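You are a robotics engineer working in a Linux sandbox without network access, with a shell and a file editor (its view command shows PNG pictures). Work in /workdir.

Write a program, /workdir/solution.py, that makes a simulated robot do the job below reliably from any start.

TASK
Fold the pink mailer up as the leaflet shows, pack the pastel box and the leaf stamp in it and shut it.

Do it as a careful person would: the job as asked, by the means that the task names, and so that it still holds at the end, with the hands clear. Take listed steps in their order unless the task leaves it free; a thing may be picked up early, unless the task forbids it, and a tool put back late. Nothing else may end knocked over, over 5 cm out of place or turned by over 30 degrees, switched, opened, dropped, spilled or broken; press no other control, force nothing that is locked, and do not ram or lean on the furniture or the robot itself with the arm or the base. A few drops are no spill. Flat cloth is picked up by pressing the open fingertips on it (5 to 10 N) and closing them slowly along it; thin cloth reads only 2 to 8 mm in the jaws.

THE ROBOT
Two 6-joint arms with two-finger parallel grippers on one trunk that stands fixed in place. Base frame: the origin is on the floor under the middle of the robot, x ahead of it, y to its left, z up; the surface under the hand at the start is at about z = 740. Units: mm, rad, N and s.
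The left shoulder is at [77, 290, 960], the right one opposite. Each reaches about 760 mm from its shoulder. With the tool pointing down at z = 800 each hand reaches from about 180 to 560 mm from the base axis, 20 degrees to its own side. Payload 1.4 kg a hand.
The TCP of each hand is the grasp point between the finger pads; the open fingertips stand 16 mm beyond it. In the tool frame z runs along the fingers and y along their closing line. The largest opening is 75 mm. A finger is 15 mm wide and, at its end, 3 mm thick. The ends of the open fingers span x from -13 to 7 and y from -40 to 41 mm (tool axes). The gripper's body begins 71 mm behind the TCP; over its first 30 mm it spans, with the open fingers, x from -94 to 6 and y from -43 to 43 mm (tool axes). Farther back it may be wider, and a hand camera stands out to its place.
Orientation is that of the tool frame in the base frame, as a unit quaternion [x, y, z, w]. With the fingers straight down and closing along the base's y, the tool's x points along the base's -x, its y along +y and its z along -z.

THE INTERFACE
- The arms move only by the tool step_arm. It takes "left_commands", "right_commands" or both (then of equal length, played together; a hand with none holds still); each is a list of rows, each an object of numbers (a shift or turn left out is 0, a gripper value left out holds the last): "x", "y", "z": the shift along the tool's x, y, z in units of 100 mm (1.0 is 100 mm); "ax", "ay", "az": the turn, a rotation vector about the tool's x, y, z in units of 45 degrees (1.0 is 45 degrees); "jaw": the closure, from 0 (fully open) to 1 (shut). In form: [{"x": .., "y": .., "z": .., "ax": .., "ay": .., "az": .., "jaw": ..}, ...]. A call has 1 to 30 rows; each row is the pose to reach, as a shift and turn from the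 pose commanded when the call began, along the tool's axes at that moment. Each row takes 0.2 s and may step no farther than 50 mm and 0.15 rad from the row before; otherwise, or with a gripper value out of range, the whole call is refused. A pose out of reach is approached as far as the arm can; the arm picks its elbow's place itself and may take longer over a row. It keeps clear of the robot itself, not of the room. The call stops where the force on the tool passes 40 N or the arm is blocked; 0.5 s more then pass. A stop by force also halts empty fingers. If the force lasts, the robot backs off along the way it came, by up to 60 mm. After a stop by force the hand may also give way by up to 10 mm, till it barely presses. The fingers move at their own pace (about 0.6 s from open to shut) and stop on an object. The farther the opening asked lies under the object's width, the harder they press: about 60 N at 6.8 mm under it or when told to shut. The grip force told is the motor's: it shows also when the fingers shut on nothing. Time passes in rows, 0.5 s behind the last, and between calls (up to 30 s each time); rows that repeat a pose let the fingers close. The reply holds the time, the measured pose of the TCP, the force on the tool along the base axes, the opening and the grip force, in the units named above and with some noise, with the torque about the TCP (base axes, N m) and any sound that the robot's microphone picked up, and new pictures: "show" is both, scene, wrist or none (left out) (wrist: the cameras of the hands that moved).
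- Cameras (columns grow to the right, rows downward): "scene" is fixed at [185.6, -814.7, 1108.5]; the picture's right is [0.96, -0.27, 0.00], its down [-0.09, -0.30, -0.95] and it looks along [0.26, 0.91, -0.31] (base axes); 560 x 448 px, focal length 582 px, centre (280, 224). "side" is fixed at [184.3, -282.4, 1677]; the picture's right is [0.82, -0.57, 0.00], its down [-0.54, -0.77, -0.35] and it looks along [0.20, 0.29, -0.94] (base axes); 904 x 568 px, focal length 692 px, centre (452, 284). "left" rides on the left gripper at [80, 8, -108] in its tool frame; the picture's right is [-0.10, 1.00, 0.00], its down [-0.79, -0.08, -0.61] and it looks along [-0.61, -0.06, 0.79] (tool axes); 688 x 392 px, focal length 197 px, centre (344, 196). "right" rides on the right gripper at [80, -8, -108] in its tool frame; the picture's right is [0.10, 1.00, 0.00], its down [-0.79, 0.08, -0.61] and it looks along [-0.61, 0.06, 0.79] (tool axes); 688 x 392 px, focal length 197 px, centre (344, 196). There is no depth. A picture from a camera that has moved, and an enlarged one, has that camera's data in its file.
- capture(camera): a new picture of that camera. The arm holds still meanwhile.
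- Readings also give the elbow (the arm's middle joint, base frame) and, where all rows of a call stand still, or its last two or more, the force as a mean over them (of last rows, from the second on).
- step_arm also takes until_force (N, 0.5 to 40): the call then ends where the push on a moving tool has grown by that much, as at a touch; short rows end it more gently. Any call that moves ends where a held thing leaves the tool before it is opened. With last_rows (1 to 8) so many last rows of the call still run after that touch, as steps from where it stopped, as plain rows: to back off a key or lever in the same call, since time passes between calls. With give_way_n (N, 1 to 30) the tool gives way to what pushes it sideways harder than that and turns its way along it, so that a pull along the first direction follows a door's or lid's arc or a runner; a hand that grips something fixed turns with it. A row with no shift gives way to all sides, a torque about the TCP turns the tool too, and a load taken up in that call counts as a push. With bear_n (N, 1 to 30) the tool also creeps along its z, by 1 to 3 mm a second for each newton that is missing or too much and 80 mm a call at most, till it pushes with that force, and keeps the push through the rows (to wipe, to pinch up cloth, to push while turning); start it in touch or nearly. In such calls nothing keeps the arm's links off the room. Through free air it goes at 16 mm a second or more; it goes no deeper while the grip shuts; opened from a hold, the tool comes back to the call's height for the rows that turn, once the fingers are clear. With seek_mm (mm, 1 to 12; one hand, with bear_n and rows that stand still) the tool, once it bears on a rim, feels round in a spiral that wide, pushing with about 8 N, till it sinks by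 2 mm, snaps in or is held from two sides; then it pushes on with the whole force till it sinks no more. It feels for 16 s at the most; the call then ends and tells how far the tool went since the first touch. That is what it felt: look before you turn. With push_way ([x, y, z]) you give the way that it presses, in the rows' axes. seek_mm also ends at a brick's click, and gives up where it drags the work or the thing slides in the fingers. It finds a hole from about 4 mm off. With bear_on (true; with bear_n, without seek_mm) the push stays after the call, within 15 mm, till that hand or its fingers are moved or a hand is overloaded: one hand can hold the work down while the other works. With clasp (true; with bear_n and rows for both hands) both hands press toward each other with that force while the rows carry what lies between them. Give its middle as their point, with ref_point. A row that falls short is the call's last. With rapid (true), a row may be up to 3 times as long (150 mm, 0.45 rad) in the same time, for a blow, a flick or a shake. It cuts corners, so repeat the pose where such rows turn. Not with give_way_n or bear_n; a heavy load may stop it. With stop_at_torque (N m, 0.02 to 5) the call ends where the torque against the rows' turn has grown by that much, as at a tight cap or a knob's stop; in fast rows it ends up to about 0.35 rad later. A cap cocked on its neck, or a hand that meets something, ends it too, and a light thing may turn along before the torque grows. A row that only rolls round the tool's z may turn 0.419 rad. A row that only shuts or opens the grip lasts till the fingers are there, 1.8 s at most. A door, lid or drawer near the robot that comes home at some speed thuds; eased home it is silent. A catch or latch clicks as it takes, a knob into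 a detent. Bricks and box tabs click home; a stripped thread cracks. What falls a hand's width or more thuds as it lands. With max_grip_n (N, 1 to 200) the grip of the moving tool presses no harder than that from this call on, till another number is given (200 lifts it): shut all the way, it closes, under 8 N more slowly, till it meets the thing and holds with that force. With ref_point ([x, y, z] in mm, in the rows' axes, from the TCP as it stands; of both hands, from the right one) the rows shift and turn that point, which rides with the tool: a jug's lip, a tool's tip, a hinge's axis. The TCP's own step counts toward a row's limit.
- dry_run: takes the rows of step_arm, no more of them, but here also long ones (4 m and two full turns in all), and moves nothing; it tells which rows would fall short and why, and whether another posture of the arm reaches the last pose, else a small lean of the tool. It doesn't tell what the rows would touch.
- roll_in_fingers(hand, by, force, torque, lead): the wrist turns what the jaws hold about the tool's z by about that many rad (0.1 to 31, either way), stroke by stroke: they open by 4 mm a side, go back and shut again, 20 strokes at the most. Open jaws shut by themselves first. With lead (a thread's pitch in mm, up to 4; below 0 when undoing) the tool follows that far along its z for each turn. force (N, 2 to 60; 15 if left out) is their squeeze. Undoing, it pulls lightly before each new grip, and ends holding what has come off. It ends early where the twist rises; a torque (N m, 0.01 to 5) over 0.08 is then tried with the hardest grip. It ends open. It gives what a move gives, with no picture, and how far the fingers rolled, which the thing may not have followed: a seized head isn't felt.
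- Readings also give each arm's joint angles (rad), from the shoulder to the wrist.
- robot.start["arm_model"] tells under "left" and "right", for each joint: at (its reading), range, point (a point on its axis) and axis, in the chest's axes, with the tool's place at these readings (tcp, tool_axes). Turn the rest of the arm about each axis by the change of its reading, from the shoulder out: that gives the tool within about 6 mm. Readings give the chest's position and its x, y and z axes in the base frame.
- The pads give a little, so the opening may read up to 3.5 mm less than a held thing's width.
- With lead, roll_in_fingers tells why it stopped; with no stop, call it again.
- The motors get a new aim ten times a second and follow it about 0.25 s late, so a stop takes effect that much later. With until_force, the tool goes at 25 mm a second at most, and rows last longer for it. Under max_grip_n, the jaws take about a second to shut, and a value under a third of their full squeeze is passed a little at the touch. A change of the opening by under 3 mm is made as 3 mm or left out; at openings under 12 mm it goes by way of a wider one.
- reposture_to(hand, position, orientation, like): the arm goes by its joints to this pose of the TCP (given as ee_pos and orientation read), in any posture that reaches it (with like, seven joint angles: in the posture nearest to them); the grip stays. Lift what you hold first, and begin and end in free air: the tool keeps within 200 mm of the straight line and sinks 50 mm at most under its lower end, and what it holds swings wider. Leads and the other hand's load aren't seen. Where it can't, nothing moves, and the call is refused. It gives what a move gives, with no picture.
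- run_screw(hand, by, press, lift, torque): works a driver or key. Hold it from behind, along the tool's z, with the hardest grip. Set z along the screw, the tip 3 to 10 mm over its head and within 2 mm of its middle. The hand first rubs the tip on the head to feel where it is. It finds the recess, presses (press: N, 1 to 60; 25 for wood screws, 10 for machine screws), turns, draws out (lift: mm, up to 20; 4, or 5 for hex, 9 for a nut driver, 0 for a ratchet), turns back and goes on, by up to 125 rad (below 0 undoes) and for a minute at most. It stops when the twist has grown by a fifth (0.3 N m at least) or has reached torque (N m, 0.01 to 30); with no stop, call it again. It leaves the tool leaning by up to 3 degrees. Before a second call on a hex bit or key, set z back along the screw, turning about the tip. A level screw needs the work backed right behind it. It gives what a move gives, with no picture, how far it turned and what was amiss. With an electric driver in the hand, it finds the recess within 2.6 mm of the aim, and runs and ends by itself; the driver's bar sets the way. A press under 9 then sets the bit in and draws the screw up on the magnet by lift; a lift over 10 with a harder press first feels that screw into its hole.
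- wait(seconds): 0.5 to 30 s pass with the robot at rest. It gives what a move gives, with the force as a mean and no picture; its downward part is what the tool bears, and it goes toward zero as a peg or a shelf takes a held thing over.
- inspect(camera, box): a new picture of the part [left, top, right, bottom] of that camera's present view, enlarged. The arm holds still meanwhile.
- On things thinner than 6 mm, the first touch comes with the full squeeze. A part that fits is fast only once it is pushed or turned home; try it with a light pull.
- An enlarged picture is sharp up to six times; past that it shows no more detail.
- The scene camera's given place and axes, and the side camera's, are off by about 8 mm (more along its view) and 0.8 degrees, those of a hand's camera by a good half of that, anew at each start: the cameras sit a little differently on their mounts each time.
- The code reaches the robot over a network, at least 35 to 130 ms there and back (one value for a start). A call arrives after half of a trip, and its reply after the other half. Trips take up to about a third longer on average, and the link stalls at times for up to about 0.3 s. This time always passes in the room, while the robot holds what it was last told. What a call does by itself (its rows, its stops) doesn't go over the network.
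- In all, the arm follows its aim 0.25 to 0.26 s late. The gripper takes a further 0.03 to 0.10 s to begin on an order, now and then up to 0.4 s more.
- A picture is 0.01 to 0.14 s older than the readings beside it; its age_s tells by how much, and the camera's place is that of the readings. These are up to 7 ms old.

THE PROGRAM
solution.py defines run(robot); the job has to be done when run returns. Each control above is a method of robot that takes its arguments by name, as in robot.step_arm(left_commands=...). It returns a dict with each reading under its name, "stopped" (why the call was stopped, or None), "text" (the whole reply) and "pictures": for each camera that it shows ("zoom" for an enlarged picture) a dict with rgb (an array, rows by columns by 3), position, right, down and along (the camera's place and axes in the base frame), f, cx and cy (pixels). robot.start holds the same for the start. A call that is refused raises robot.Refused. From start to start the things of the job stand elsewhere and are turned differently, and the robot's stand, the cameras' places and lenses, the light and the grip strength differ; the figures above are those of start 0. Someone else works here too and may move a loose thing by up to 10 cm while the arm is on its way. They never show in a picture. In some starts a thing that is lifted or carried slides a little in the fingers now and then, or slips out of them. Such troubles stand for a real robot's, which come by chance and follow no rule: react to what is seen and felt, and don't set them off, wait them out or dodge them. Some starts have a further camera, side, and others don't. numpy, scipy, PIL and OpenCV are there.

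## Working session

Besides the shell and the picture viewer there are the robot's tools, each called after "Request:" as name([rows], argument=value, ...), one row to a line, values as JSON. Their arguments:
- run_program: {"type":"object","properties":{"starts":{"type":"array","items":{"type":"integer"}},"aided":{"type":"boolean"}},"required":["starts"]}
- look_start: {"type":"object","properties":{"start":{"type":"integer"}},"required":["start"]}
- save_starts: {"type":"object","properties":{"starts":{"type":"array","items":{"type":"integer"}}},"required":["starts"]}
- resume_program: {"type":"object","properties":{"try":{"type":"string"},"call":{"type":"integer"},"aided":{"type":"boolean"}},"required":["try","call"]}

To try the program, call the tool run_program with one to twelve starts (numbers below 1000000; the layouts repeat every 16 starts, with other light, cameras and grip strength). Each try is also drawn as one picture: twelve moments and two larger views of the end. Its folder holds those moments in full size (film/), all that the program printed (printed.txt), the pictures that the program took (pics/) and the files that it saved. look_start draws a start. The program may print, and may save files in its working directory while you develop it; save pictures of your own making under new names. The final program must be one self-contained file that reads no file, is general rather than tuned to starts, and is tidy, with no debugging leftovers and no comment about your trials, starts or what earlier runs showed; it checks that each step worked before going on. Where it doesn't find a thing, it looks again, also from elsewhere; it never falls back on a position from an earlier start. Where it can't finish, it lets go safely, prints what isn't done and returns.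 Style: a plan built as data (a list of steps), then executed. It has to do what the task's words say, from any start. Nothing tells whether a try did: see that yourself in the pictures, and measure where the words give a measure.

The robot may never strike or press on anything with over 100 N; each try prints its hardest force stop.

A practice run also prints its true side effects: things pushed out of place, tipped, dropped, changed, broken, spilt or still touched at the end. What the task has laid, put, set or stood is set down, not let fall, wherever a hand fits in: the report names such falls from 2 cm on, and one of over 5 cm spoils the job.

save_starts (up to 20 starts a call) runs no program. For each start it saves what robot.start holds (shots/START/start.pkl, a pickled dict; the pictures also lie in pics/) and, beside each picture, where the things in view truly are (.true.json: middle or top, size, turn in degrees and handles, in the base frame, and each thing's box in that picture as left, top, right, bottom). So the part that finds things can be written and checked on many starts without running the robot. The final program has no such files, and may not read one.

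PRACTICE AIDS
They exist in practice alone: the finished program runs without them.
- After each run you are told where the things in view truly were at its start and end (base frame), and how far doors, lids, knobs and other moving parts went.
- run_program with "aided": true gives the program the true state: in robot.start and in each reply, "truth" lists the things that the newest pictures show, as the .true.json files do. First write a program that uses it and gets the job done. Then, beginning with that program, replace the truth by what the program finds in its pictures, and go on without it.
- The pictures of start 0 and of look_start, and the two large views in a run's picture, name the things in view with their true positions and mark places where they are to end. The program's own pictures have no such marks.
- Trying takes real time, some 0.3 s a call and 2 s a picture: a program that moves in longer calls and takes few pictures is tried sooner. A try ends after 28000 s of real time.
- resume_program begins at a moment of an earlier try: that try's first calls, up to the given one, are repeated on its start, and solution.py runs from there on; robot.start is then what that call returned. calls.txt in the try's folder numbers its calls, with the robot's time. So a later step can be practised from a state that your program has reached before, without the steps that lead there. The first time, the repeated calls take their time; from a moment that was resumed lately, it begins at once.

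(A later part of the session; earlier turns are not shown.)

Request:
run_program(starts=[140,142,143,144,145,146,147,150,151], aided=true)

```text
start 140: the program ran to its end; ended at 1393 s after 561 calls; force stops 0; side effects: swap pastels was dropped, not set down; pastel box was let fall 7 cm into its place; picture: runs/085_start140/film.png
truly, at the start (base frame, mm): pink mailer middle [442.0, 13.0, 741.0], turned -60.0 degrees; pastel box middle [514.0, 311.0, 749.0], turned -84.0 degrees; pink mailer inside top [445.0, 15.0, 743.0], turned -60.0 degrees; leaf stamp middle [540.0, -353.0, 749.0], turned 123.0 degrees; yellow t-shirt middle [522.0, -573.0, 762.0], its own corners (two of the hem, then the upper outer ends) [[471.0, -580.0, 745.0], [490.0, -571.0, 742.0], [560.0, -630.0, 741.0], [438.0, -495.0, 741.0]], the middle of its top edge [570.0, -529.0, 742.0], 22% lying open; pink mailer left inner wall middle [348.0, 173.0, 741.0], turned to -0.0 degrees (shut 90.0, open 0.0); pink mailer left wall top middle [365.0, 145.0, 741.0], turned to -0.0 degrees (shut 90.0, open 0.0); pink mailer left outer wall middle [382.0, 116.0, 741.0], turned to -0.0 degrees (shut 90.0, open 0.0); pink mailer left back ear middle [457.0, 146.0, 741.0], turned to 0.0 degrees (shut 90.0, open 0.0)
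truly, at the end (base frame, mm): pink mailer middle [355.0, 0.0, 741.0], turned -90.0 degrees; pastel box middle [352.0, 9.0, 752.0], turned -92.0 degrees; pink mailer inside top [359.0, 0.0, 743.0], turned -90.0 degrees; leaf stamp middle [353.0, -11.0, 770.0], turned -90.0 degrees; pink mailer right wall top middle [354.0, -85.0, 802.0], turned to 93.9 degrees (shut 90.0, open 0.0); pink mailer left wall top middle [355.0, 85.0, 802.0], turned to 94.0 degrees (shut 90.0, open 0.0); pink mailer right outer wall middle [354.0, -89.0, 772.0], turned to 89.6 degrees (shut 90.0, open 0.0); pink mailer left outer wall middle [355.0, 88.0, 772.0], turned to 89.6 degrees (shut 90.0, open 0.0); pink mailer right front ear middle [325.0, -85.0, 771.0], turned to 89.4 degrees (shut 90.0, open 0.0); pink mailer left front ear middle [326.0, 85.0, 771.0], turned to 89.4 degrees (shut 90.0, open 0.0); pink mailer right inner wall middle [354.0, -82.0, 772.0], turned to 85.4 degrees (shut 90.0, open 0.0); pink mailer left inner wall middle [355.0, 81.0, 772.0], turned to 85.3 degrees (shut 90.0, open 0.0); pink mailer right lid wing middle [356.0, -76.0, 778.0], turned to 92.8 degrees (shut 90.0, open 0.0); pink mailer left lid wing middle [356.0, 76.0, 778.0], turned to 92.4 degrees (shut 90.0, open 0.0); pink mailer right back ear middle [383.0, -85.0, 770.0], turned to 89.5 degrees (shut 90.0, open 0.0); pink mailer left back ear middle [383.0, 85.0, 770.0], turned to 89.5 degrees (shut 90.0, open 0.0)
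truly, parts that move: pink mailer left inner wall turns from 90 (shut) to 0 (open) degrees: -0 at the start, -1.2 to 109.9 on the way, 85.3 at the end; pink mailer left wall top turns from 90 (shut) to 0 (open) degrees: -0 at the start, -0 to 99.4 on the way, 94 at the end; pink mailer left outer wall turns from 90 (shut) to 0 (open) degrees: -0 at the start, -0.2 to 90.5 on the way, 89.6 at the end; pink mailer left back ear turns from 90 (shut) to 0 (open) degrees: 0 at the start, -28.1 to 154.3 on the way, 89.5 at the end; pink mailer right front ear turns from 90 (shut) to 0 (open) degrees: -0 at the start, -29.4 to 155.9 on the way, 89.4 at the end; pink mailer left front ear turns from 90 (shut) to 0 (open) degrees: -0 at the start, -29.4 to 157.3 on the way, 89.4 at the end; pink mailer left lid wing turns from 90 (shut) to 0 (open) degrees: 0 at the start, 0 to 164.5 on the way, 92.4 at the end; pink mailer right inner wall turns from 90 (shut) to 0 (open) degrees: -0 at the start, -0.1 to 104.9 on the way, 85.4 at the end
raise the front wall: injected
roll the left side wall over its ears: injected
pack the pastel box: injected

start 142: the program ran to its end; ended at 1429 s after 570 calls; force stops 0; side effects: none; picture: runs/085_start142/film.png
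truly, at the start (base frame, mm): pink mailer middle [316.0, 75.0, 741.0], turned -101.0 degrees; pastel box middle [353.0, 379.0, 749.0], turned 86.0 degrees; pink mailer inside top [320.0, 74.0, 743.0], turned -101.0 degrees; leaf stamp middle [362.0, -282.0, 749.0], turned -84.0 degrees; pink mailer right outer wall middle [293.0, -42.0, 741.0], turned to -0.0 degrees (shut 90.0, open 0.0); pink mailer right wall top middle [286.0, -75.0, 741.0], turned to -0.0 degrees (shut 90.0, open 0.0); pink mailer right front ear middle [216.0, -14.0, 741.0], turned to -0.0 degrees (shut 90.0, open 0.0); pink mailer right inner wall middle [279.0, -107.0, 741.0], turned to -0.0 degrees (shut 90.0, open 0.0); pink mailer left outer wall middle [340.0, 192.0, 741.0], turned to -0.0 degrees (shut 90.0, open 0.0); pink mailer left wall top middle [346.0, 225.0, 741.0], turned to -0.0 degrees (shut 90.0, open 0.0); pink mailer right back ear middle [374.0, -46.0, 741.0], turned to 0.0 degrees (shut 90.0, open 0.0); pink mailer left inner wall middle [353.0, 257.0, 741.0], turned to -0.0 degrees (shut 90.0, open 0.0); pink mailer left front ear middle [258.0, 196.0, 741.0], turned to -0.0 degrees (shut 90.0, open 0.0); pink mailer left back ear middle [416.0, 164.0, 741.0], turned to 0.0 degrees (shut 90.0, open 0.0); pink mailer front wall middle [236.0, 91.0, 741.0], turned to 0.0 degrees (shut 90.0, open 0.0); pink mailer back wall middle [397.0, 59.0, 741.0], turned to -0.0 degrees (shut 90.0, open 0.0)
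truly, at the end (base frame, mm): pink mailer middle [371.0, -1.0, 741.0], turned -89.0 degrees; pastel box middle [369.0, 9.0, 752.0], turned 91.0 degrees; leaf stamp middle [367.0, -15.0, 770.0], turned -89.0 degrees; pink mailer left wall top middle [370.0, 84.0, 802.0], turned to 94.0 degrees (shut 90.0, open 0.0); pink mailer right wall top middle [371.0, -86.0, 802.0], turned to 93.8 degrees (shut 90.0, open 0.0); pink mailer left outer wall middle [370.0, 87.0, 772.0], turned to 89.6 degrees (shut 90.0, open 0.0); pink mailer left front ear middle [340.0, 84.0, 771.0], turned to 89.4 degrees (shut 90.0, open 0.0); pink mailer right outer wall middle [371.0, -90.0, 772.0], turned to 89.6 degrees (shut 90.0, open 0.0); pink mailer right front ear middle [342.0, -87.0, 771.0], turned to 89.4 degrees (shut 90.0, open 0.0); pink mailer left lid wing middle [371.0, 75.0, 778.0], turned to 90.8 degrees (shut 90.0, open 0.0); pink mailer left inner wall middle [370.0, 80.0, 772.0], turned to 85.3 degrees (shut 90.0, open 0.0); pink mailer right inner wall middle [371.0, -83.0, 772.0], turned to 85.5 degrees (shut 90.0, open 0.0); pink mailer right lid wing middle [372.0, -76.0, 778.0], turned to 95.7 degrees (shut 90.0, open 0.0); pink mailer left back ear middle [398.0, 84.0, 770.0], turned to 89.5 degrees (shut 90.0, open 0.0); pink mailer lid middle [371.0, -1.0, 800.0], turned to 91.1 degrees (shut 90.0, open 0.0); pink mailer tuck flap middle [322.0, -2.0, 771.0], turned to 88.5 degrees (shut 90.0, open 0.0)
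truly, parts that move: pink mailer right outer wall turns from 90 (shut) to 0 (open) degrees: -0 at the start, -0.2 to 90.4 on the way, 89.6 at the end; pink mailer right wall top turns from 90 (shut) to 0 (open) degrees: -0 at the start, -0.1 to 99.4 on the way, 93.8 at the end; pink mailer right front ear turns from 90 (shut) to 0 (open) degrees: -0 at the start, -19.2 to 154.9 on the way, 89.4 at the end; pink mailer right inner wall turns from 90 (shut) to 0 (open) degrees: -0 at the start, -0.1 to 111.1 on the way, 85.5 at the end; pink mailer left outer wall turns from 90 (shut) to 0 (open) degrees: -0 at the start, -0.2 to 91 on the way, 89.6 at the end; pink mailer left wall top turns from 90 (shut) to 0 (open) degrees: -0 at the start, -9.9 to 99 on the way, 94 at the end; pink mailer right back ear turns from 90 (shut) to 0 (open) degrees: 0 at the start, -40.3 to 157.7 on the way, 89.4 at the end; pink mailer left inner wall turns from 90 (shut) to 0 (open) degrees: -0 at the start, -0 to 111.7 on the way, 85.3 at the end
make room: the leaf stamp is not in the fingers
raise the back wall: injected
roll the left side wall over its ears: injected

start 143: the program ran to its end; ended at 1534 s after 632 calls; force stops 0; side effects: none; picture: runs/085_start143/film.png
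truly, at the start (base frame, mm): pink mailer middle [387.0, -31.0, 741.0], turned -69.0 degrees; pastel box middle [442.0, 305.0, 749.0], turned -114.0 degrees; pink mailer inside top [391.0, -30.0, 743.0], turned -69.0 degrees; leaf stamp middle [400.0, -322.0, 749.0], turned -44.0 degrees; pink mailer left wall top middle [332.0, 111.0, 741.0], turned to -0.0 degrees (shut 90.0, open 0.0); pink mailer left outer wall middle [344.0, 80.0, 741.0], turned to -0.0 degrees (shut 90.0, open 0.0); pink mailer left inner wall middle [320.0, 142.0, 741.0], turned to -0.0 degrees (shut 90.0, open 0.0); pink mailer left front ear middle [273.0, 40.0, 741.0], turned to -0.0 degrees (shut 90.0, open 0.0); pink mailer left back ear middle [424.0, 98.0, 741.0], turned to 0.0 degrees (shut 90.0, open 0.0); pink mailer right front ear middle [351.0, -161.0, 741.0], turned to -0.0 degrees (shut 90.0, open 0.0); pink mailer front wall middle [311.0, -61.0, 741.0], turned to 0.0 degrees (shut 90.0, open 0.0); pink mailer right outer wall middle [430.0, -142.0, 741.0], turned to -0.0 degrees (shut 90.0, open 0.0); pink mailer back wall middle [464.0, -2.0, 741.0], turned to -0.0 degrees (shut 90.0, open 0.0); pink mailer right wall top middle [442.0, -174.0, 741.0], turned to -0.0 degrees (shut 90.0, open 0.0); pink mailer left lid wing middle [503.0, 120.0, 741.0], turned to 0.0 degrees (shut 90.0, open 0.0); pink mailer right inner wall middle [454.0, -205.0, 741.0], turned to -0.0 degrees (shut 90.0, open 0.0)
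truly, at the end (base frame, mm): pink mailer middle [356.0, 5.0, 741.0], turned -87.0 degrees; pastel box middle [352.0, 19.0, 752.0], turned 93.0 degrees; pink mailer inside top [360.0, 6.0, 743.0], turned -87.0 degrees; leaf stamp middle [351.0, -7.0, 770.0], turned 92.0 degrees; pink mailer left wall top middle [352.0, 91.0, 802.0], turned to 93.3 degrees (shut 90.0, open 0.0); pink mailer right wall top middle [360.0, -80.0, 802.0], turned to 93.7 degrees (shut 90.0, open 0.0); pink mailer left outer wall middle [352.0, 94.0, 772.0], turned to 89.6 degrees (shut 90.0, open 0.0); pink mailer left lid wing middle [351.0, 81.0, 785.0], turned to 93.4 degrees (shut 90.0, open 0.0); pink mailer left front ear middle [323.0, 89.0, 771.0], turned to 89.4 degrees (shut 90.0, open 0.0); pink mailer right outer wall middle [360.0, -83.0, 772.0], turned to 89.6 degrees (shut 90.0, open 0.0); pink mailer left inner wall middle [352.0, 87.0, 772.0], turned to 86.0 degrees (shut 90.0, open 0.0); pink mailer right lid wing middle [358.0, -69.0, 785.0], turned to 95.7 degrees (shut 90.0, open 0.0); pink mailer right inner wall middle [360.0, -76.0, 772.0], turned to 85.6 degrees (shut 90.0, open 0.0); pink mailer left back ear middle [380.0, 92.0, 770.0], turned to 89.5 degrees (shut 90.0, open 0.0); pink mailer lid middle [356.0, 6.0, 807.0], turned to 84.1 degrees (shut 90.0, open 0.0); pink mailer tuck flap middle [307.0, 3.0, 784.0], turned to 95.1 degrees (shut 90.0, open 0.0)
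truly, parts that move: pink mailer left wall top turns from 90 (shut) to 0 (open) degrees: -0 at the start, -10.3 to 98.6 on the way, 93.3 at the end; pink mailer left outer wall turns from 90 (shut) to 0 (open) degrees: -0 at the start, -0.2 to 92 on the way, 89.6 at the end; pink mailer left inner wall turns from 90 (shut) to 0 (open) degrees: -0 at the start, -0.1 to 113.9 on the way, 86 at the end; pink mailer left front ear turns from 90 (shut) to 0 (open) degrees: -0 at the start, -26.1 to 160.2 on the way, 89.4 at the end; pink mailer left back ear turns from 90 (shut) to 0 (open) degrees: 0 at the start, -28.4 to 151.2 on the way, 89.5 at the end; pink mailer right front ear turns from 90 (shut) to 0 (open) degrees: -0 at the start, -26.1 to 156.3 on the way, 89.4 at the end; pink mailer front wall turns from 90 (shut) to 0 (open) degrees: 0 at the start, 0 to 147.7 on the way, 89.3 at the end; pink mailer right outer wall turns from 90 (shut) to 0 (open) degrees: -0 at the start, -0.2 to 90.5 on the way, 89.6 at the end
roll the left side wall over its ears: injected
roll the left side wall over its ears: injected
pack the leaf stamp: the leaf stamp is not in the fingers

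start 144: the program ran to its end; ended at 1636 s after 668 calls; force stops 0; side effects: none; picture: runs/085_start144/film.png
truly, at the start (base frame, mm): pink mailer middle [389.0, -2.0, 741.0], turned -70.0 degrees; pastel box middle [403.0, 214.0, 749.0], turned 124.0 degrees; pink mailer inside top [392.0, 0.0, 743.0], turned -70.0 degrees; leaf stamp middle [378.0, -318.0, 749.0], turned -18.0 degrees; yellow t-shirt middle [422.0, -623.0, 762.0], its own corners (two of the hem, then the upper outer ends) [[371.0, -630.0, 745.0], [390.0, -621.0, 742.0], [460.0, -680.0, 741.0], [338.0, -545.0, 741.0]], the middle of its top edge [470.0, -579.0, 742.0], 22% lying open; pink mailer left inner wall middle [325.0, 173.0, 741.0], turned to 0.0 degrees (shut 90.0, open 0.0); pink mailer left wall top middle [336.0, 142.0, 741.0], turned to 0.0 degrees (shut 90.0, open 0.0); pink mailer left outer wall middle [348.0, 110.0, 741.0], turned to -0.0 degrees (shut 90.0, open 0.0); pink mailer left back ear middle [427.0, 127.0, 741.0], turned to 0.0 degrees (shut 90.0, open 0.0); pink mailer right front ear middle [350.0, -130.0, 741.0], turned to -0.0 degrees (shut 90.0, open 0.0); pink mailer right inner wall middle [453.0, -176.0, 741.0], turned to -0.0 degrees (shut 90.0, open 0.0)
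truly, at the end (base frame, mm): pink mailer middle [360.0, 7.0, 741.0], turned -87.0 degrees; pastel box middle [356.0, 15.0, 752.0], turned 93.0 degrees; pink mailer inside top [364.0, 8.0, 743.0], turned -87.0 degrees; leaf stamp middle [358.0, -5.0, 770.0], turned 93.0 degrees; pink mailer left wall top middle [355.0, 92.0, 802.0], turned to 92.9 degrees (shut 90.0, open 0.0); pink mailer right wall top middle [364.0, -78.0, 802.0], turned to 93.9 degrees (shut 90.0, open 0.0); pink mailer left outer wall middle [355.0, 96.0, 772.0], turned to 89.6 degrees (shut 90.0, open 0.0); pink mailer right front ear middle [335.0, -79.0, 771.0], turned to 89.4 degrees (shut 90.0, open 0.0); pink mailer right outer wall middle [365.0, -81.0, 772.0], turned to 89.6 degrees (shut 90.0, open 0.0); pink mailer left front ear middle [326.0, 91.0, 771.0], turned to 89.4 degrees (shut 90.0, open 0.0); pink mailer left inner wall middle [355.0, 89.0, 773.0], turned to 86.4 degrees (shut 90.0, open 0.0); pink mailer right inner wall middle [364.0, -74.0, 772.0], turned to 85.4 degrees (shut 90.0, open 0.0); pink mailer left lid wing middle [357.0, 82.0, 778.0], turned to 95.4 degrees (shut 90.0, open 0.0); pink mailer right lid wing middle [365.0, -68.0, 778.0], turned to 92.9 degrees (shut 90.0, open 0.0); pink mailer left back ear middle [383.0, 94.0, 770.0], turned to 89.5 degrees (shut 90.0, open 0.0); pink mailer right back ear middle [393.0, -76.0, 770.0], turned to 89.5 degrees (shut 90.0, open 0.0)
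truly, parts that move: pink mailer left inner wall turns from 90 (shut) to 0 (open) degrees: 0 at the start, -0.1 to 117.8 on the way, 86.4 at the end; pink mailer left wall top turns from 90 (shut) to 0 (open) degrees: 0 at the start, -10.3 to 99.1 on the way, 92.9 at the end; pink mailer left outer wall turns from 90 (shut) to 0 (open) degrees: -0 at the start, -0.2 to 90.7 on the way, 89.6 at the end; pink mailer left back ear turns from 90 (shut) to 0 (open) degrees: 0 at the start, -27.8 to 153 on the way, 89.5 at the end; pink mailer right front ear turns from 90 (shut) to 0 (open) degrees: -0 at the start, -27 to 157.3 on the way, 89.4 at the end; pink mailer right inner wall turns from 90 (shut) to 0 (open) degrees: -0 at the start, -1.3 to 110.2 on the way, 85.4 at the end; pink mailer right wall top turns from 90 (shut) to 0 (open) degrees: -0 at the start, -0 to 100 on the way, 93.9 at the end; pink mailer right outer wall turns from 90 (shut) to 0 (open) degrees: -0 at the start, -0.2 to 90.5 on the way, 89.6 at the end
make room: stopped in row 6 (left hand): the held thing left the tool; the commanded pose is now the measured one
roll the left side wall over its ears: injected
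roll the right side wall over its ears: injected

start 145: the program ran to its end; ended at 1396 s after 569 calls; force stops 0; side effects: none; picture: runs/085_start145/film.png
truly, at the start (base frame, mm): pink mailer middle [324.0, -104.0, 741.0], turned -112.0 degrees; pastel box middle [292.0, 233.0, 749.0], turned -56.0 degrees; pink mailer inside top [327.0, -105.0, 743.0], turned -112.0 degrees; leaf stamp middle [366.0, -348.0, 749.0], turned -19.0 degrees; pink mailer right back ear middle [357.0, -234.0, 741.0], turned to 0.0 degrees (shut 90.0, open 0.0); pink mailer right outer wall middle [278.0, -214.0, 741.0], turned to -0.0 degrees (shut 90.0, open 0.0); pink mailer left front ear middle [290.0, 27.0, 741.0], turned to -0.0 degrees (shut 90.0, open 0.0); pink mailer left inner wall middle [395.0, 68.0, 741.0], turned to -0.0 degrees (shut 90.0, open 0.0); pink mailer left wall top middle [382.0, 38.0, 741.0], turned to -0.0 degrees (shut 90.0, open 0.0); pink mailer right wall top middle [265.0, -245.0, 741.0], turned to -0.0 degrees (shut 90.0, open 0.0); pink mailer left outer wall middle [369.0, 6.0, 741.0], turned to -0.0 degrees (shut 90.0, open 0.0); pink mailer back wall middle [400.0, -135.0, 741.0], turned to -0.0 degrees (shut 90.0, open 0.0); pink mailer right inner wall middle [253.0, -275.0, 741.0], turned to -0.0 degrees (shut 90.0, open 0.0); pink mailer right lid wing middle [436.0, -257.0, 741.0], turned to 0.0 degrees (shut 90.0, open 0.0); pink mailer right front ear middle [208.0, -172.0, 741.0], turned to -0.0 degrees (shut 90.0, open 0.0); pink mailer lid middle [474.0, -166.0, 741.0], turned to -0.0 degrees (shut 90.0, open 0.0)
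truly, at the end (base frame, mm): pink mailer middle [368.0, -1.0, 741.0], turned -90.0 degrees; pastel box middle [366.0, 8.0, 752.0], turned -90.0 degrees; pink mailer inside top [372.0, -1.0, 743.0], turned -90.0 degrees; leaf stamp middle [368.0, -13.0, 770.0], turned 91.0 degrees; pink mailer left wall top middle [367.0, 84.0, 802.0], turned to 94.2 degrees (shut 90.0, open 0.0); pink mailer right wall top middle [368.0, -87.0, 802.0], turned to 93.3 degrees (shut 90.0, open 0.0); pink mailer left outer wall middle [367.0, 87.0, 772.0], turned to 89.6 degrees (shut 90.0, open 0.0); pink mailer left front ear middle [338.0, 84.0, 771.0], turned to 89.4 degrees (shut 90.0, open 0.0); pink mailer right outer wall middle [368.0, -90.0, 772.0], turned to 89.6 degrees (shut 90.0, open 0.0); pink mailer right front ear middle [339.0, -87.0, 771.0], turned to 89.4 degrees (shut 90.0, open 0.0); pink mailer left inner wall middle [367.0, 80.0, 772.0], turned to 85.1 degrees (shut 90.0, open 0.0); pink mailer left lid wing middle [368.0, 75.0, 779.0], turned to 93.1 degrees (shut 90.0, open 0.0); pink mailer right inner wall middle [368.0, -83.0, 772.0], turned to 86.0 degrees (shut 90.0, open 0.0); pink mailer right lid wing middle [369.0, -76.0, 779.0], turned to 95.8 degrees (shut 90.0, open 0.0); pink mailer left back ear middle [395.0, 84.0, 770.0], turned to 89.5 degrees (shut 90.0, open 0.0); pink mailer right back ear middle [397.0, -86.0, 770.0], turned to 89.5 degrees (shut 90.0, open 0.0)
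truly, parts that move: pink mailer right back ear turns from 90 (shut) to 0 (open) degrees: 0 at the start, -29.9 to 155.3 on the way, 89.5 at the end; pink mailer right outer wall turns from 90 (shut) to 0 (open) degrees: -0 at the start, -0.2 to 90.4 on the way, 89.6 at the end; pink mailer left front ear turns from 90 (shut) to 0 (open) degrees: -0 at the start, -17.1 to 158.9 on the way, 89.4 at the end; pink mailer left inner wall turns from 90 (shut) to 0 (open) degrees: -0 at the start, -0.9 to 103.8 on the way, 85.1 at the end; pink mailer left wall top turns from 90 (shut) to 0 (open) degrees: -0 at the start, -0 to 98.1 on the way, 94.2 at the end; pink mailer right wall top turns from 90 (shut) to 0 (open) degrees: -0 at the start, -0.3 to 99.4 on the way, 93.3 at the end; pink mailer left outer wall turns from 90 (shut) to 0 (open) degrees: -0 at the start, -0.2 to 91.1 on the way, 89.6 at the end; pink mailer back wall turns from 90 (shut) to 0 (open) degrees: -0 at the start, -0.1 to 148.9 on the way, 91.2 at the end
raise the back wall: injected
roll the left side wall over its ears: injected

start 146: the program ran to its end; ended at 1410 s after 590 calls; force stops 0; side effects: none; picture: runs/085_start146/film.png
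truly, at the start (base frame, mm): pink mailer middle [435.0, -46.0, 741.0], turned -65.0 degrees; pastel box middle [500.0, 301.0, 749.0], turned -116.0 degrees; pink mailer inside top [439.0, -45.0, 743.0], turned -65.0 degrees; leaf stamp middle [542.0, -297.0, 749.0], turned -4.0 degrees; pink mailer left inner wall middle [358.0, 123.0, 741.0], turned to -0.0 degrees (shut 90.0, open 0.0); pink mailer left wall top middle [371.0, 93.0, 741.0], turned to -0.0 degrees (shut 90.0, open 0.0); pink mailer left outer wall middle [385.0, 62.0, 741.0], turned to -0.0 degrees (shut 90.0, open 0.0); pink mailer left front ear middle [317.0, 18.0, 741.0], turned to -0.0 degrees (shut 90.0, open 0.0); pink mailer left back ear middle [463.0, 85.0, 741.0], turned to 0.0 degrees (shut 90.0, open 0.0); yellow t-shirt middle [522.0, -573.0, 762.0], its own corners (two of the hem, then the upper outer ends) [[471.0, -580.0, 745.0], [490.0, -571.0, 742.0], [560.0, -630.0, 741.0], [438.0, -495.0, 741.0]], the middle of its top edge [570.0, -529.0, 742.0], 22% lying open; pink mailer front wall middle [361.0, -80.0, 741.0], turned to 0.0 degrees (shut 90.0, open 0.0); pink mailer left lid wing middle [541.0, 111.0, 741.0], turned to 0.0 degrees (shut 90.0, open 0.0); pink mailer back wall middle [510.0, -12.0, 741.0], turned to -0.0 degrees (shut 90.0, open 0.0); pink mailer lid middle [583.0, 21.0, 741.0], turned to -0.0 degrees (shut 90.0, open 0.0); pink mailer right front ear middle [406.0, -178.0, 741.0], turned to -0.0 degrees (shut 90.0, open 0.0); pink mailer right outer wall middle [485.0, -155.0, 741.0], turned to -0.0 degrees (shut 90.0, open 0.0)
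truly, at the end (base frame, mm): pink mailer middle [358.0, -4.0, 741.0], turned -90.0 degrees; pastel box middle [355.0, 7.0, 752.0], turned -90.0 degrees; pink mailer inside top [362.0, -4.0, 743.0], turned -90.0 degrees; leaf stamp middle [353.0, -13.0, 770.0], turned 90.0 degrees; pink mailer left wall top middle [357.0, 82.0, 802.0], turned to 94.0 degrees (shut 90.0, open 0.0); pink mailer right wall top middle [358.0, -89.0, 802.0], turned to 92.9 degrees (shut 90.0, open 0.0); pink mailer left outer wall middle [357.0, 85.0, 772.0], turned to 89.6 degrees (shut 90.0, open 0.0); pink mailer right outer wall middle [358.0, -92.0, 772.0], turned to 89.6 degrees (shut 90.0, open 0.0); pink mailer right front ear middle [329.0, -89.0, 771.0], turned to 89.4 degrees (shut 90.0, open 0.0); pink mailer left front ear middle [328.0, 81.0, 771.0], turned to 89.4 degrees (shut 90.0, open 0.0); pink mailer left inner wall middle [358.0, 78.0, 772.0], turned to 85.3 degrees (shut 90.0, open 0.0); pink mailer right inner wall middle [358.0, -85.0, 772.0], turned to 86.4 degrees (shut 90.0, open 0.0); pink mailer left lid wing middle [359.0, 71.0, 778.0], turned to 95.6 degrees (shut 90.0, open 0.0); pink mailer right lid wing middle [359.0, -79.0, 778.0], turned to 95.1 degrees (shut 90.0, open 0.0); pink mailer left back ear middle [386.0, 82.0, 770.0], turned to 89.5 degrees (shut 90.0, open 0.0); pink mailer right back ear middle [387.0, -89.0, 770.0], turned to 89.5 degrees (shut 90.0, open 0.0)
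truly, parts that move: pink mailer left inner wall turns from 90 (shut) to 0 (open) degrees: -0 at the start, -1.5 to 109.4 on the way, 85.3 at the end; pink mailer left wall top turns from 90 (shut) to 0 (open) degrees: -0 at the start, -0 to 99.3 on the way, 94 at the end; pink mailer left outer wall turns from 90 (shut) to 0 (open) degrees: -0 at the start, -0.2 to 90.5 on the way, 89.6 at the end; pink mailer left front ear turns from 90 (shut) to 0 (open) degrees: -0 at the start, -28.3 to 158.8 on the way, 89.4 at the end; pink mailer left back ear turns from 90 (shut) to 0 (open) degrees: 0 at the start, -25.4 to 153.8 on the way, 89.5 at the end; pink mailer front wall turns from 90 (shut) to 0 (open) degrees: 0 at the start, 0 to 148.8 on the way, 89.2 at the end; pink mailer left lid wing turns from 90 (shut) to 0 (open) degrees: 0 at the start, 0 to 172 on the way, 95.6 at the end; pink mailer back wall turns from 90 (shut) to 0 (open) degrees: -0 at the start, -0.2 to 147.1 on the way, 91.2 at the end
roll the left side wall over its ears: injected
roll the right side wall over its ears: injected

start 147: the program ran to its end; ended at 1634 s after 665 calls; force stops 2, the hardest at 40 N; side effects: none; picture: runs/085_start147/film.png
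truly, at the start (base frame, mm): pink mailer middle [375.0, -65.0, 741.0], turned -95.0 degrees; pastel box middle [371.0, 290.0, 749.0], turned -29.0 degrees; pink mailer inside top [379.0, -66.0, 743.0], turned -95.0 degrees; leaf stamp middle [412.0, -328.0, 749.0], turned -77.0 degrees; pink mailer left front ear middle [303.0, 48.0, 741.0], turned to -0.0 degrees (shut 90.0, open 0.0); pink mailer left wall top middle [387.0, 87.0, 741.0], turned to -0.0 degrees (shut 90.0, open 0.0); pink mailer left outer wall middle [384.0, 53.0, 741.0], turned to -0.0 degrees (shut 90.0, open 0.0); pink mailer left inner wall middle [389.0, 120.0, 741.0], turned to -0.0 degrees (shut 90.0, open 0.0); pink mailer front wall middle [293.0, -59.0, 741.0], turned to 0.0 degrees (shut 90.0, open 0.0); pink mailer left back ear middle [463.0, 35.0, 741.0], turned to 0.0 degrees (shut 90.0, open 0.0); pink mailer back wall middle [457.0, -72.0, 741.0], turned to -0.0 degrees (shut 90.0, open 0.0); pink mailer left lid wing middle [544.0, 21.0, 741.0], turned to 0.0 degrees (shut 90.0, open 0.0); pink mailer right front ear middle [286.0, -166.0, 741.0], turned to -0.0 degrees (shut 90.0, open 0.0); pink mailer lid middle [537.0, -78.0, 741.0], turned to -0.0 degrees (shut 90.0, open 0.0); pink mailer right outer wall middle [365.0, -184.0, 741.0], turned to -0.0 degrees (shut 90.0, open 0.0); yellow t-shirt middle [472.0, -573.0, 762.0], its own corners (two of the hem, then the upper outer ends) [[421.0, -580.0, 745.0], [440.0, -571.0, 742.0], [510.0, -630.0, 741.0], [388.0, -495.0, 741.0]], the middle of its top edge [520.0, -529.0, 742.0], 22% lying open
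truly, at the end (base frame, mm): pink mailer middle [360.0, -1.0, 741.0], turned -90.0 degrees; pastel box middle [358.0, 8.0, 752.0], turned -90.0 degrees; pink mailer inside top [364.0, -1.0, 743.0], turned -90.0 degrees; leaf stamp middle [360.0, -7.0, 770.0], turned -90.0 degrees; pink mailer left wall top middle [360.0, 84.0, 802.0], turned to 94.0 degrees (shut 90.0, open 0.0); pink mailer right wall top middle [360.0, -86.0, 802.0], turned to 93.3 degrees (shut 90.0, open 0.0); pink mailer left outer wall middle [360.0, 88.0, 772.0], turned to 89.6 degrees (shut 90.0, open 0.0); pink mailer right outer wall middle [360.0, -89.0, 772.0], turned to 89.6 degrees (shut 90.0, open 0.0); pink mailer left front ear middle [331.0, 84.0, 771.0], turned to 89.4 degrees (shut 90.0, open 0.0); pink mailer right front ear middle [331.0, -86.0, 771.0], turned to 89.4 degrees (shut 90.0, open 0.0); pink mailer left inner wall middle [360.0, 81.0, 772.0], turned to 85.3 degrees (shut 90.0, open 0.0); pink mailer right inner wall middle [360.0, -82.0, 772.0], turned to 86.0 degrees (shut 90.0, open 0.0); pink mailer right lid wing middle [361.0, -77.0, 778.0], turned to 92.8 degrees (shut 90.0, open 0.0); pink mailer left lid wing middle [362.0, 74.0, 778.0], turned to 94.6 degrees (shut 90.0, open 0.0); pink mailer left back ear middle [389.0, 84.0, 770.0], turned to 89.5 degrees (shut 90.0, open 0.0); pink mailer right back ear middle [388.0, -86.0, 770.0], turned to 89.5 degrees (shut 90.0, open 0.0)
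truly, parts that move: pink mailer left front ear turns from 90 (shut) to 0 (open) degrees: -0 at the start, -28 to 155.6 on the way, 89.4 at the end; pink mailer left wall top turns from 90 (shut) to 0 (open) degrees: -0 at the start, -0 to 99.2 on the way, 94 at the end; pink mailer left outer wall turns from 90 (shut) to 0 (open) degrees: -0 at the start, -0.2 to 90.4 on the way, 89.6 at the end; pink mailer left inner wall turns from 90 (shut) to 0 (open) degrees: -0 at the start, -0.1 to 109.6 on the way, 85.3 at the end; pink mailer front wall turns from 90 (shut) to 0 (open) degrees: 0 at the start, 0 to 148.7 on the way, 89.2 at the end; pink mailer left back ear turns from 90 (shut) to 0 (open) degrees: 0 at the start, -28.3 to 153.9 on the way, 89.5 at the end; pink mailer back wall turns from 90 (shut) to 0 (open) degrees: -0 at the start, -0.2 to 148.5 on the way, 91.2 at the end; pink mailer left lid wing turns from 90 (shut) to 0 (open) degrees: 0 at the start, 0 to 167.8 on the way, 94.6 at the end
raise the back wall: injected
roll the right side wall over its ears: injected
roll the right side wall over its ears: stopped in row 2 (left hand): the force on the tool passed its limit at 40 N (the readings are from after the stop); the commanded pose is now the measured one
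pack the leaf stamp: stopped in row 16 (right hand): the held thing left the tool; the commanded pose is now the measured one
pack the leaf stamp: injected

start 150: the program ran to its end; ended at 1508 s after 587 calls; force stops 0; side effects: none; picture: runs/085_start150/film.png
truly, at the start (base frame, mm): pink mailer middle [271.0, -161.0, 741.0], turned -129.0 degrees; pastel box middle [322.0, 187.0, 749.0], turned -80.0 degrees; pink mailer inside top [274.0, -164.0, 743.0], turned -129.0 degrees; leaf stamp middle [374.0, -430.0, 749.0], turned -163.0 degrees; pink mailer left front ear middle [274.0, -27.0, 741.0], turned to -0.0 degrees (shut 90.0, open 0.0); pink mailer front wall middle [207.0, -110.0, 741.0], turned to 0.0 degrees (shut 90.0, open 0.0); pink mailer left outer wall middle [345.0, -68.0, 741.0], turned to -0.0 degrees (shut 90.0, open 0.0); pink mailer left wall top middle [366.0, -42.0, 741.0], turned to -0.0 degrees (shut 90.0, open 0.0); pink mailer left inner wall middle [386.0, -16.0, 741.0], turned to -0.0 degrees (shut 90.0, open 0.0); pink mailer right back ear middle [267.0, -296.0, 741.0], turned to 0.0 degrees (shut 90.0, open 0.0); pink mailer left back ear middle [401.0, -127.0, 741.0], turned to 0.0 degrees (shut 90.0, open 0.0); pink mailer right lid wing middle [336.0, -340.0, 741.0], turned to 0.0 degrees (shut 90.0, open 0.0); pink mailer right outer wall middle [196.0, -254.0, 741.0], turned to -0.0 degrees (shut 90.0, open 0.0); pink mailer right wall top middle [175.0, -281.0, 741.0], turned to -0.0 degrees (shut 90.0, open 0.0); pink mailer back wall middle [335.0, -212.0, 741.0], turned to -0.0 degrees (shut 90.0, open 0.0); pink mailer right inner wall middle [155.0, -307.0, 741.0], turned to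 -0.0 degrees (shut 90.0, open 0.0)
truly, at the end (base frame, mm): pink mailer middle [354.0, 5.0, 741.0], turned -89.0 degrees; pastel box middle [353.0, 15.0, 752.0], turned -88.0 degrees; pink mailer inside top [358.0, 5.0, 743.0], turned -89.0 degrees; leaf stamp middle [350.0, -6.0, 770.0], turned -89.0 degrees; pink mailer left wall top middle [352.0, 90.0, 802.0], turned to 94.0 degrees (shut 90.0, open 0.0); pink mailer right wall top middle [356.0, -80.0, 802.0], turned to 94.1 degrees (shut 90.0, open 0.0); pink mailer left outer wall middle [352.0, 93.0, 772.0], turned to 89.6 degrees (shut 90.0, open 0.0); pink mailer left front ear middle [323.0, 89.0, 771.0], turned to 89.4 degrees (shut 90.0, open 0.0); pink mailer right outer wall middle [356.0, -84.0, 772.0], turned to 89.6 degrees (shut 90.0, open 0.0); pink mailer left inner wall middle [352.0, 86.0, 772.0], turned to 85.3 degrees (shut 90.0, open 0.0); pink mailer left lid wing middle [353.0, 80.0, 778.0], turned to 95.1 degrees (shut 90.0, open 0.0); pink mailer right inner wall middle [356.0, -76.0, 772.0], turned to 85.2 degrees (shut 90.0, open 0.0); pink mailer right lid wing middle [357.0, -70.0, 778.0], turned to 95.5 degrees (shut 90.0, open 0.0); pink mailer left back ear middle [380.0, 91.0, 770.0], turned to 89.5 degrees (shut 90.0, open 0.0); pink mailer lid middle [354.0, 5.0, 800.0], turned to 91.1 degrees (shut 90.0, open 0.0); pink mailer tuck flap middle [305.0, 4.0, 771.0], turned to 88.5 degrees (shut 90.0, open 0.0)
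truly, parts that move: pink mailer left front ear turns from 90 (shut) to 0 (open) degrees: -0 at the start, -27.8 to 157.1 on the way, 89.4 at the end; pink mailer front wall turns from 90 (shut) to 0 (open) degrees: 0 at the start, 0 to 148.4 on the way, 89.2 at the end; pink mailer left outer wall turns from 90 (shut) to 0 (open) degrees: -0 at the start, -0.2 to 90.9 on the way, 89.6 at the end; pink mailer left wall top turns from 90 (shut) to 0 (open) degrees: -0 at the start, -0 to 98.8 on the way, 94 at the end; pink mailer left inner wall turns from 90 (shut) to 0 (open) degrees: -0 at the start, -1.3 to 110.7 on the way, 85.3 at the end; pink mailer right back ear turns from 90 (shut) to 0 (open) degrees: 0 at the start, -30.2 to 156.3 on the way, 89.5 at the end; pink mailer left back ear turns from 90 (shut) to 0 (open) degrees: 0 at the start, -30.2 to 152 on the way, 89.5 at the end; pink mailer right lid wing turns from 90 (shut) to 0 (open) degrees: 0 at the start, 0 to 169.1 on the way, 95.5 at the end
roll the left side wall over its ears: injected
roll the right side wall over its ears: injected

start 151: the program ran to its end; ended at 1493 s after 602 calls; force stops 1, the hardest at 40 N; side effects: none; picture: runs/085_start151/film.png
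truly, at the start (base frame, mm): pink mailer middle [358.0, -120.0, 741.0], turned -117.0 degrees; pastel box middle [412.0, 232.0, 749.0], turned 66.0 degrees; pink mailer inside top [362.0, -122.0, 743.0], turned -117.0 degrees; leaf stamp middle [380.0, -402.0, 749.0], turned -27.0 degrees; pink mailer right wall top middle [288.0, -255.0, 741.0], turned to -0.0 degrees (shut 90.0, open 0.0); pink mailer right inner wall middle [272.0, -285.0, 741.0], turned to -0.0 degrees (shut 90.0, open 0.0); pink mailer left front ear middle [336.0, 13.0, 741.0], turned to -0.0 degrees (shut 90.0, open 0.0); pink mailer right outer wall middle [303.0, -225.0, 741.0], turned to -0.0 degrees (shut 90.0, open 0.0); pink mailer right back ear middle [380.0, -252.0, 741.0], turned to 0.0 degrees (shut 90.0, open 0.0); pink mailer front wall middle [286.0, -82.0, 741.0], turned to 0.0 degrees (shut 90.0, open 0.0); pink mailer right front ear middle [237.0, -178.0, 741.0], turned to -0.0 degrees (shut 90.0, open 0.0); pink mailer left outer wall middle [413.0, -14.0, 741.0], turned to -0.0 degrees (shut 90.0, open 0.0); pink mailer left wall top middle [428.0, 16.0, 741.0], turned to -0.0 degrees (shut 90.0, open 0.0); pink mailer left inner wall middle [444.0, 45.0, 741.0], turned to -0.0 degrees (shut 90.0, open 0.0); pink mailer right lid wing middle [456.0, -283.0, 741.0], turned to 0.0 degrees (shut 90.0, open 0.0); pink mailer back wall middle [431.0, -158.0, 741.0], turned to -0.0 degrees (shut 90.0, open 0.0)
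truly, at the end (base frame, mm): pink mailer middle [368.0, -7.0, 741.0], turned -91.0 degrees; pastel box middle [365.0, -2.0, 752.0], turned 88.0 degrees; pink mailer inside top [372.0, -7.0, 743.0], turned -91.0 degrees; leaf stamp middle [365.0, -20.0, 770.0], turned 88.0 degrees; pink mailer left wall top middle [370.0, 78.0, 802.0], turned to 94.0 degrees (shut 90.0, open 0.0); pink mailer right wall top middle [366.0, -92.0, 802.0], turned to 93.7 degrees (shut 90.0, open 0.0); pink mailer left outer wall middle [370.0, 82.0, 772.0], turned to 89.6 degrees (shut 90.0, open 0.0); pink mailer left front ear middle [340.0, 79.0, 771.0], turned to 89.4 degrees (shut 90.0, open 0.0); pink mailer right outer wall middle [366.0, -95.0, 772.0], turned to 89.6 degrees (shut 90.0, open 0.0); pink mailer right front ear middle [337.0, -91.0, 771.0], turned to 89.4 degrees (shut 90.0, open 0.0); pink mailer left inner wall middle [370.0, 75.0, 772.0], turned to 85.3 degrees (shut 90.0, open 0.0); pink mailer left lid wing middle [371.0, 68.0, 778.0], turned to 95.9 degrees (shut 90.0, open 0.0); pink mailer right inner wall middle [366.0, -88.0, 772.0], turned to 85.6 degrees (shut 90.0, open 0.0); pink mailer right lid wing middle [368.0, -83.0, 778.0], turned to 92.6 degrees (shut 90.0, open 0.0); pink mailer left back ear middle [398.0, 78.0, 770.0], turned to 89.5 degrees (shut 90.0, open 0.0); pink mailer lid middle [368.0, -7.0, 800.0], turned to 91.1 degrees (shut 90.0, open 0.0)
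truly, parts that move: pink mailer right wall top turns from 90 (shut) to 0 (open) degrees: -0 at the start, -0 to 99.8 on the way, 93.7 at the end; pink mailer right inner wall turns from 90 (shut) to 0 (open) degrees: -0 at the start, -1.1 to 110.2 on the way, 85.6 at the end; pink mailer left front ear turns from 90 (shut) to 0 (open) degrees: -0 at the start, -27.8 to 160.2 on the way, 89.4 at the end; pink mailer right outer wall turns from 90 (shut) to 0 (open) degrees: -0 at the start, -0.2 to 90.5 on the way, 89.6 at the end; pink mailer right back ear turns from 90 (shut) to 0 (open) degrees: 0 at the start, -28.2 to 154 on the way, 89.5 at the end; pink mailer front wall turns from 90 (shut) to 0 (open) degrees: 0 at the start, 0 to 148.6 on the way, 89.2 at the end; pink mailer right front ear turns from 90 (shut) to 0 (open) degrees: -0 at the start, -27.8 to 157 on the way, 89.4 at the end; pink mailer left outer wall turns from 90 (shut) to 0 (open) degrees: -0 at the start, -0.2 to 90.4 on the way, 89.6 at the end
fold the left ears in: stopped in row 9 (left hand): the force on the tool passed its limit at 40 N (the readings are from after the stop); the commanded pose is now the measured one
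roll the left side wall over its ears: injected
roll the right side wall over its ears: injected
```

```bash
cd /workdir; cp -r dev old/v085; ./op 'END' 085; sed -n '/STEP 15/,$p' runs/085_start143/log.txt | sed -E 's/  +/ /g' | cut -c1-160 | grep -vE 'let_go|hold_rim [34]'
```

```text
140 [561] END ok 1401s
142 [570] END ok 1470s
143 [632] END ok 1554s
144 [668] END ok 1707s
145 [569] END ok 1450s
146 [590] END ok 1423s
147 [665] END ok 1633s
150 [587] END ok 1483s
151 [602] END ok 1547s
[548]1358s STEP 15 pack the leaf stamp
[549] hover_over 5 | R 28,-363,70 m -1,0,0 f 0,0,0 w74.5
[550] FIND leaf stamp 395,-366,1 err [-3.5 -7.7] -1.4
[552] hold_rim 5 lt=94 | L 12,84,63 m 0,1,-5 f -1,1,-13
[553] carry 4 L474,-397,749,177,0 | R 27,-367,34 m -2,0,-1 f 0,0,1 w74.5
[558] carry 6 | R 28,-364,9 m -1,2,-1 f 0,0,0 w56.5
[559] carry 10 | R 28,-363,7 m -2,3,-3 f -1,0,2
[560] carry 19 | R 29,-363,22 m -1,3,2 f 0,-1,-1
[560] TROUBLE the leaf stamp is not in the fingers
[570] LOOK 358,0,1 err [ 2.4 -6. -1.6] lfe=89-4 rfe=89-5 rbe=89-4 rw=96+3 ri=85+4 2s
[571] packed 5 | L -33,1,116 m -3,1,1 f 0,0,0 w20.9
[572] FIND in leaf stamp None
[573] packed 7 | L -38,170,137 m 2,0,2 f 0,0,-1 w20.9
[574]1400s STEP 15 pack the leaf stamp
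[575] hover_over 5 | R 29,-366,69 m 0,1,-1 f 0,0,0 w74.9
[576] FIND leaf stamp 471,-406,-3 err [-2.7 -8.7] 0.4
[578] hover_over 5 | R 102,-407,69 m -1,1,-1 f 0,0,0 w74.9
[579] FIND leaf stamp 471,-407,-4 err [ -2.7 -10.1] -1.1
[581] hold_rim 5 | L 11,85,63 m -1,2,-6 f 0,0,-13 F17
[582] carry 4 | R 101,-409,34 m -2,0,-1 f 0,0,0 w74.9
[587] carry 6 | R 104,-408,10 m 1,1,0 f 0,0,0 w56.9
[588] carry 10 L474,-395,749,178,0 | R 104,-408,9 m 1,2,-1 f 0,0,0 w43.2
[589] carry 19 L470,-393,757,178,1 | R 99,-405,16 m -4,5,-4 f 0,0,1 w43.2
[590] carry 19 L318,-199,766,93,1 | R -47,-200,23 m -2,0,1 f 0,0,-1 w43.2
[591] carry 19 L321,-199,835,93,1 | R -46,-199,91 m -1,1,1 f 0,0,0 w43.2
[592] carry 19 L316,-15,831,92,0 | R -41,-16,88 m -1,-1,-2 f 0,0,1 w43.2
[593] carry 19 L356,-7,831,92,0 | R -1,-10,88 m -1,-2,0 f 0,0,0 w43.2
[598] FIND in leaf stamp 360,-2,92 err [2.4 2. ] 0.0
[599] carry 19 L354,-6,777,93,0 | R -3,-7,34 m -3,1,-1 f 0,0,0 w43.2
[600] carry 24 L351,-7,770,92,0 | R -5,-8,28 m -5,0,-3 f 0,0,-1 w43.2
[601] carry 27 L=-29 | R -2,-7,52 m -2,1,1 f 0,0,-1 w49.3
[602] carry 29 | R -1,-7,108 m -1,1,0 f 0,0,0 w19.4
[603] pack 25 | R -45,-151,126 m 0,-1,1 f 0,0,0 w19.4
[609] LOOK 358,0,1 err [ 2.4 -6.5 -1.7] lfe=89-4 rfe=89-5 rbe=89-4 rw=96+4 ri=85+4 2s
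[610] packed 5 | L -30,0,113 m 0,0,-2 f 0,0,1 w19.4
[611] FIND in leaf stamp 353,-11,274 err [ 2.1 -3.9] 2.0
[612] packed 7 | L -38,169,137 m 2,-1,2 f 0,0,-1 w19.4
[613]1481s STEP 16 shut the lid
[615] hold_rim 5 | L 11,85,63 m -1,2,-6 f 0,0,-13
[616] shut_lid 20 | R 109,-34,179 m -1,0,-1 f 0,0,0 w74.9
[617] shut_lid 21 | R 109,-33,122 m 0,2,3 f 0,0,-1 w74.9
[618] shut_lid 23 L=14 | R 31,28,136 m -4,-7,-2 f -1,1,0 w74.9
[619] shut_lid 25 L=48 | R -11,34,118 m -8,-1,0 f 0,0,-2 w46.4
[620] shut_lid 26 rt=94 T=118 | R -3,31,113 m -3,-4,-3 f 2,0,-2 w29.9
[621] shut_lid 27 L=65 | R -14,32,94 m 6,-3,5 f 3,1,-4 w33.1
[622] shut_lid 28 L=91 T=88 | R -24,34,60 m -1,-1,-5 f -1,0,-3 w55.4
[623] shut_lid 29 L=89 T=90 | R -41,-150,133 m -1,0,3 f 1,0,-2 w55.1
[624] park 11 L=84 T=95 | R -28,-200,131 m 1,-1,1 f 0,0,-1
[629] LOOK 358,-1,1 err [ 2.2 -5.6 -1.8] L=84+6 T=95-7 lfe=89-4 rfe=89-5 rbe=90-4 rw=96+4 ri=86+3 3s
[630] is_shut 5 | L -26,150,69 m -1,0,-1 f 0,0,0
[632] END ok 1554s
[632] FINAL M356,5,3,0 P352,19,752,93,0 L351,-7,770,92,0 lt=93 lo=90 li=86 lfe=89 lbe=90 rfe=89 F=89 ro=90 B=91 rt=94 lw=93 ri=86 L=84 T=95 rbe=90 rw=96
```

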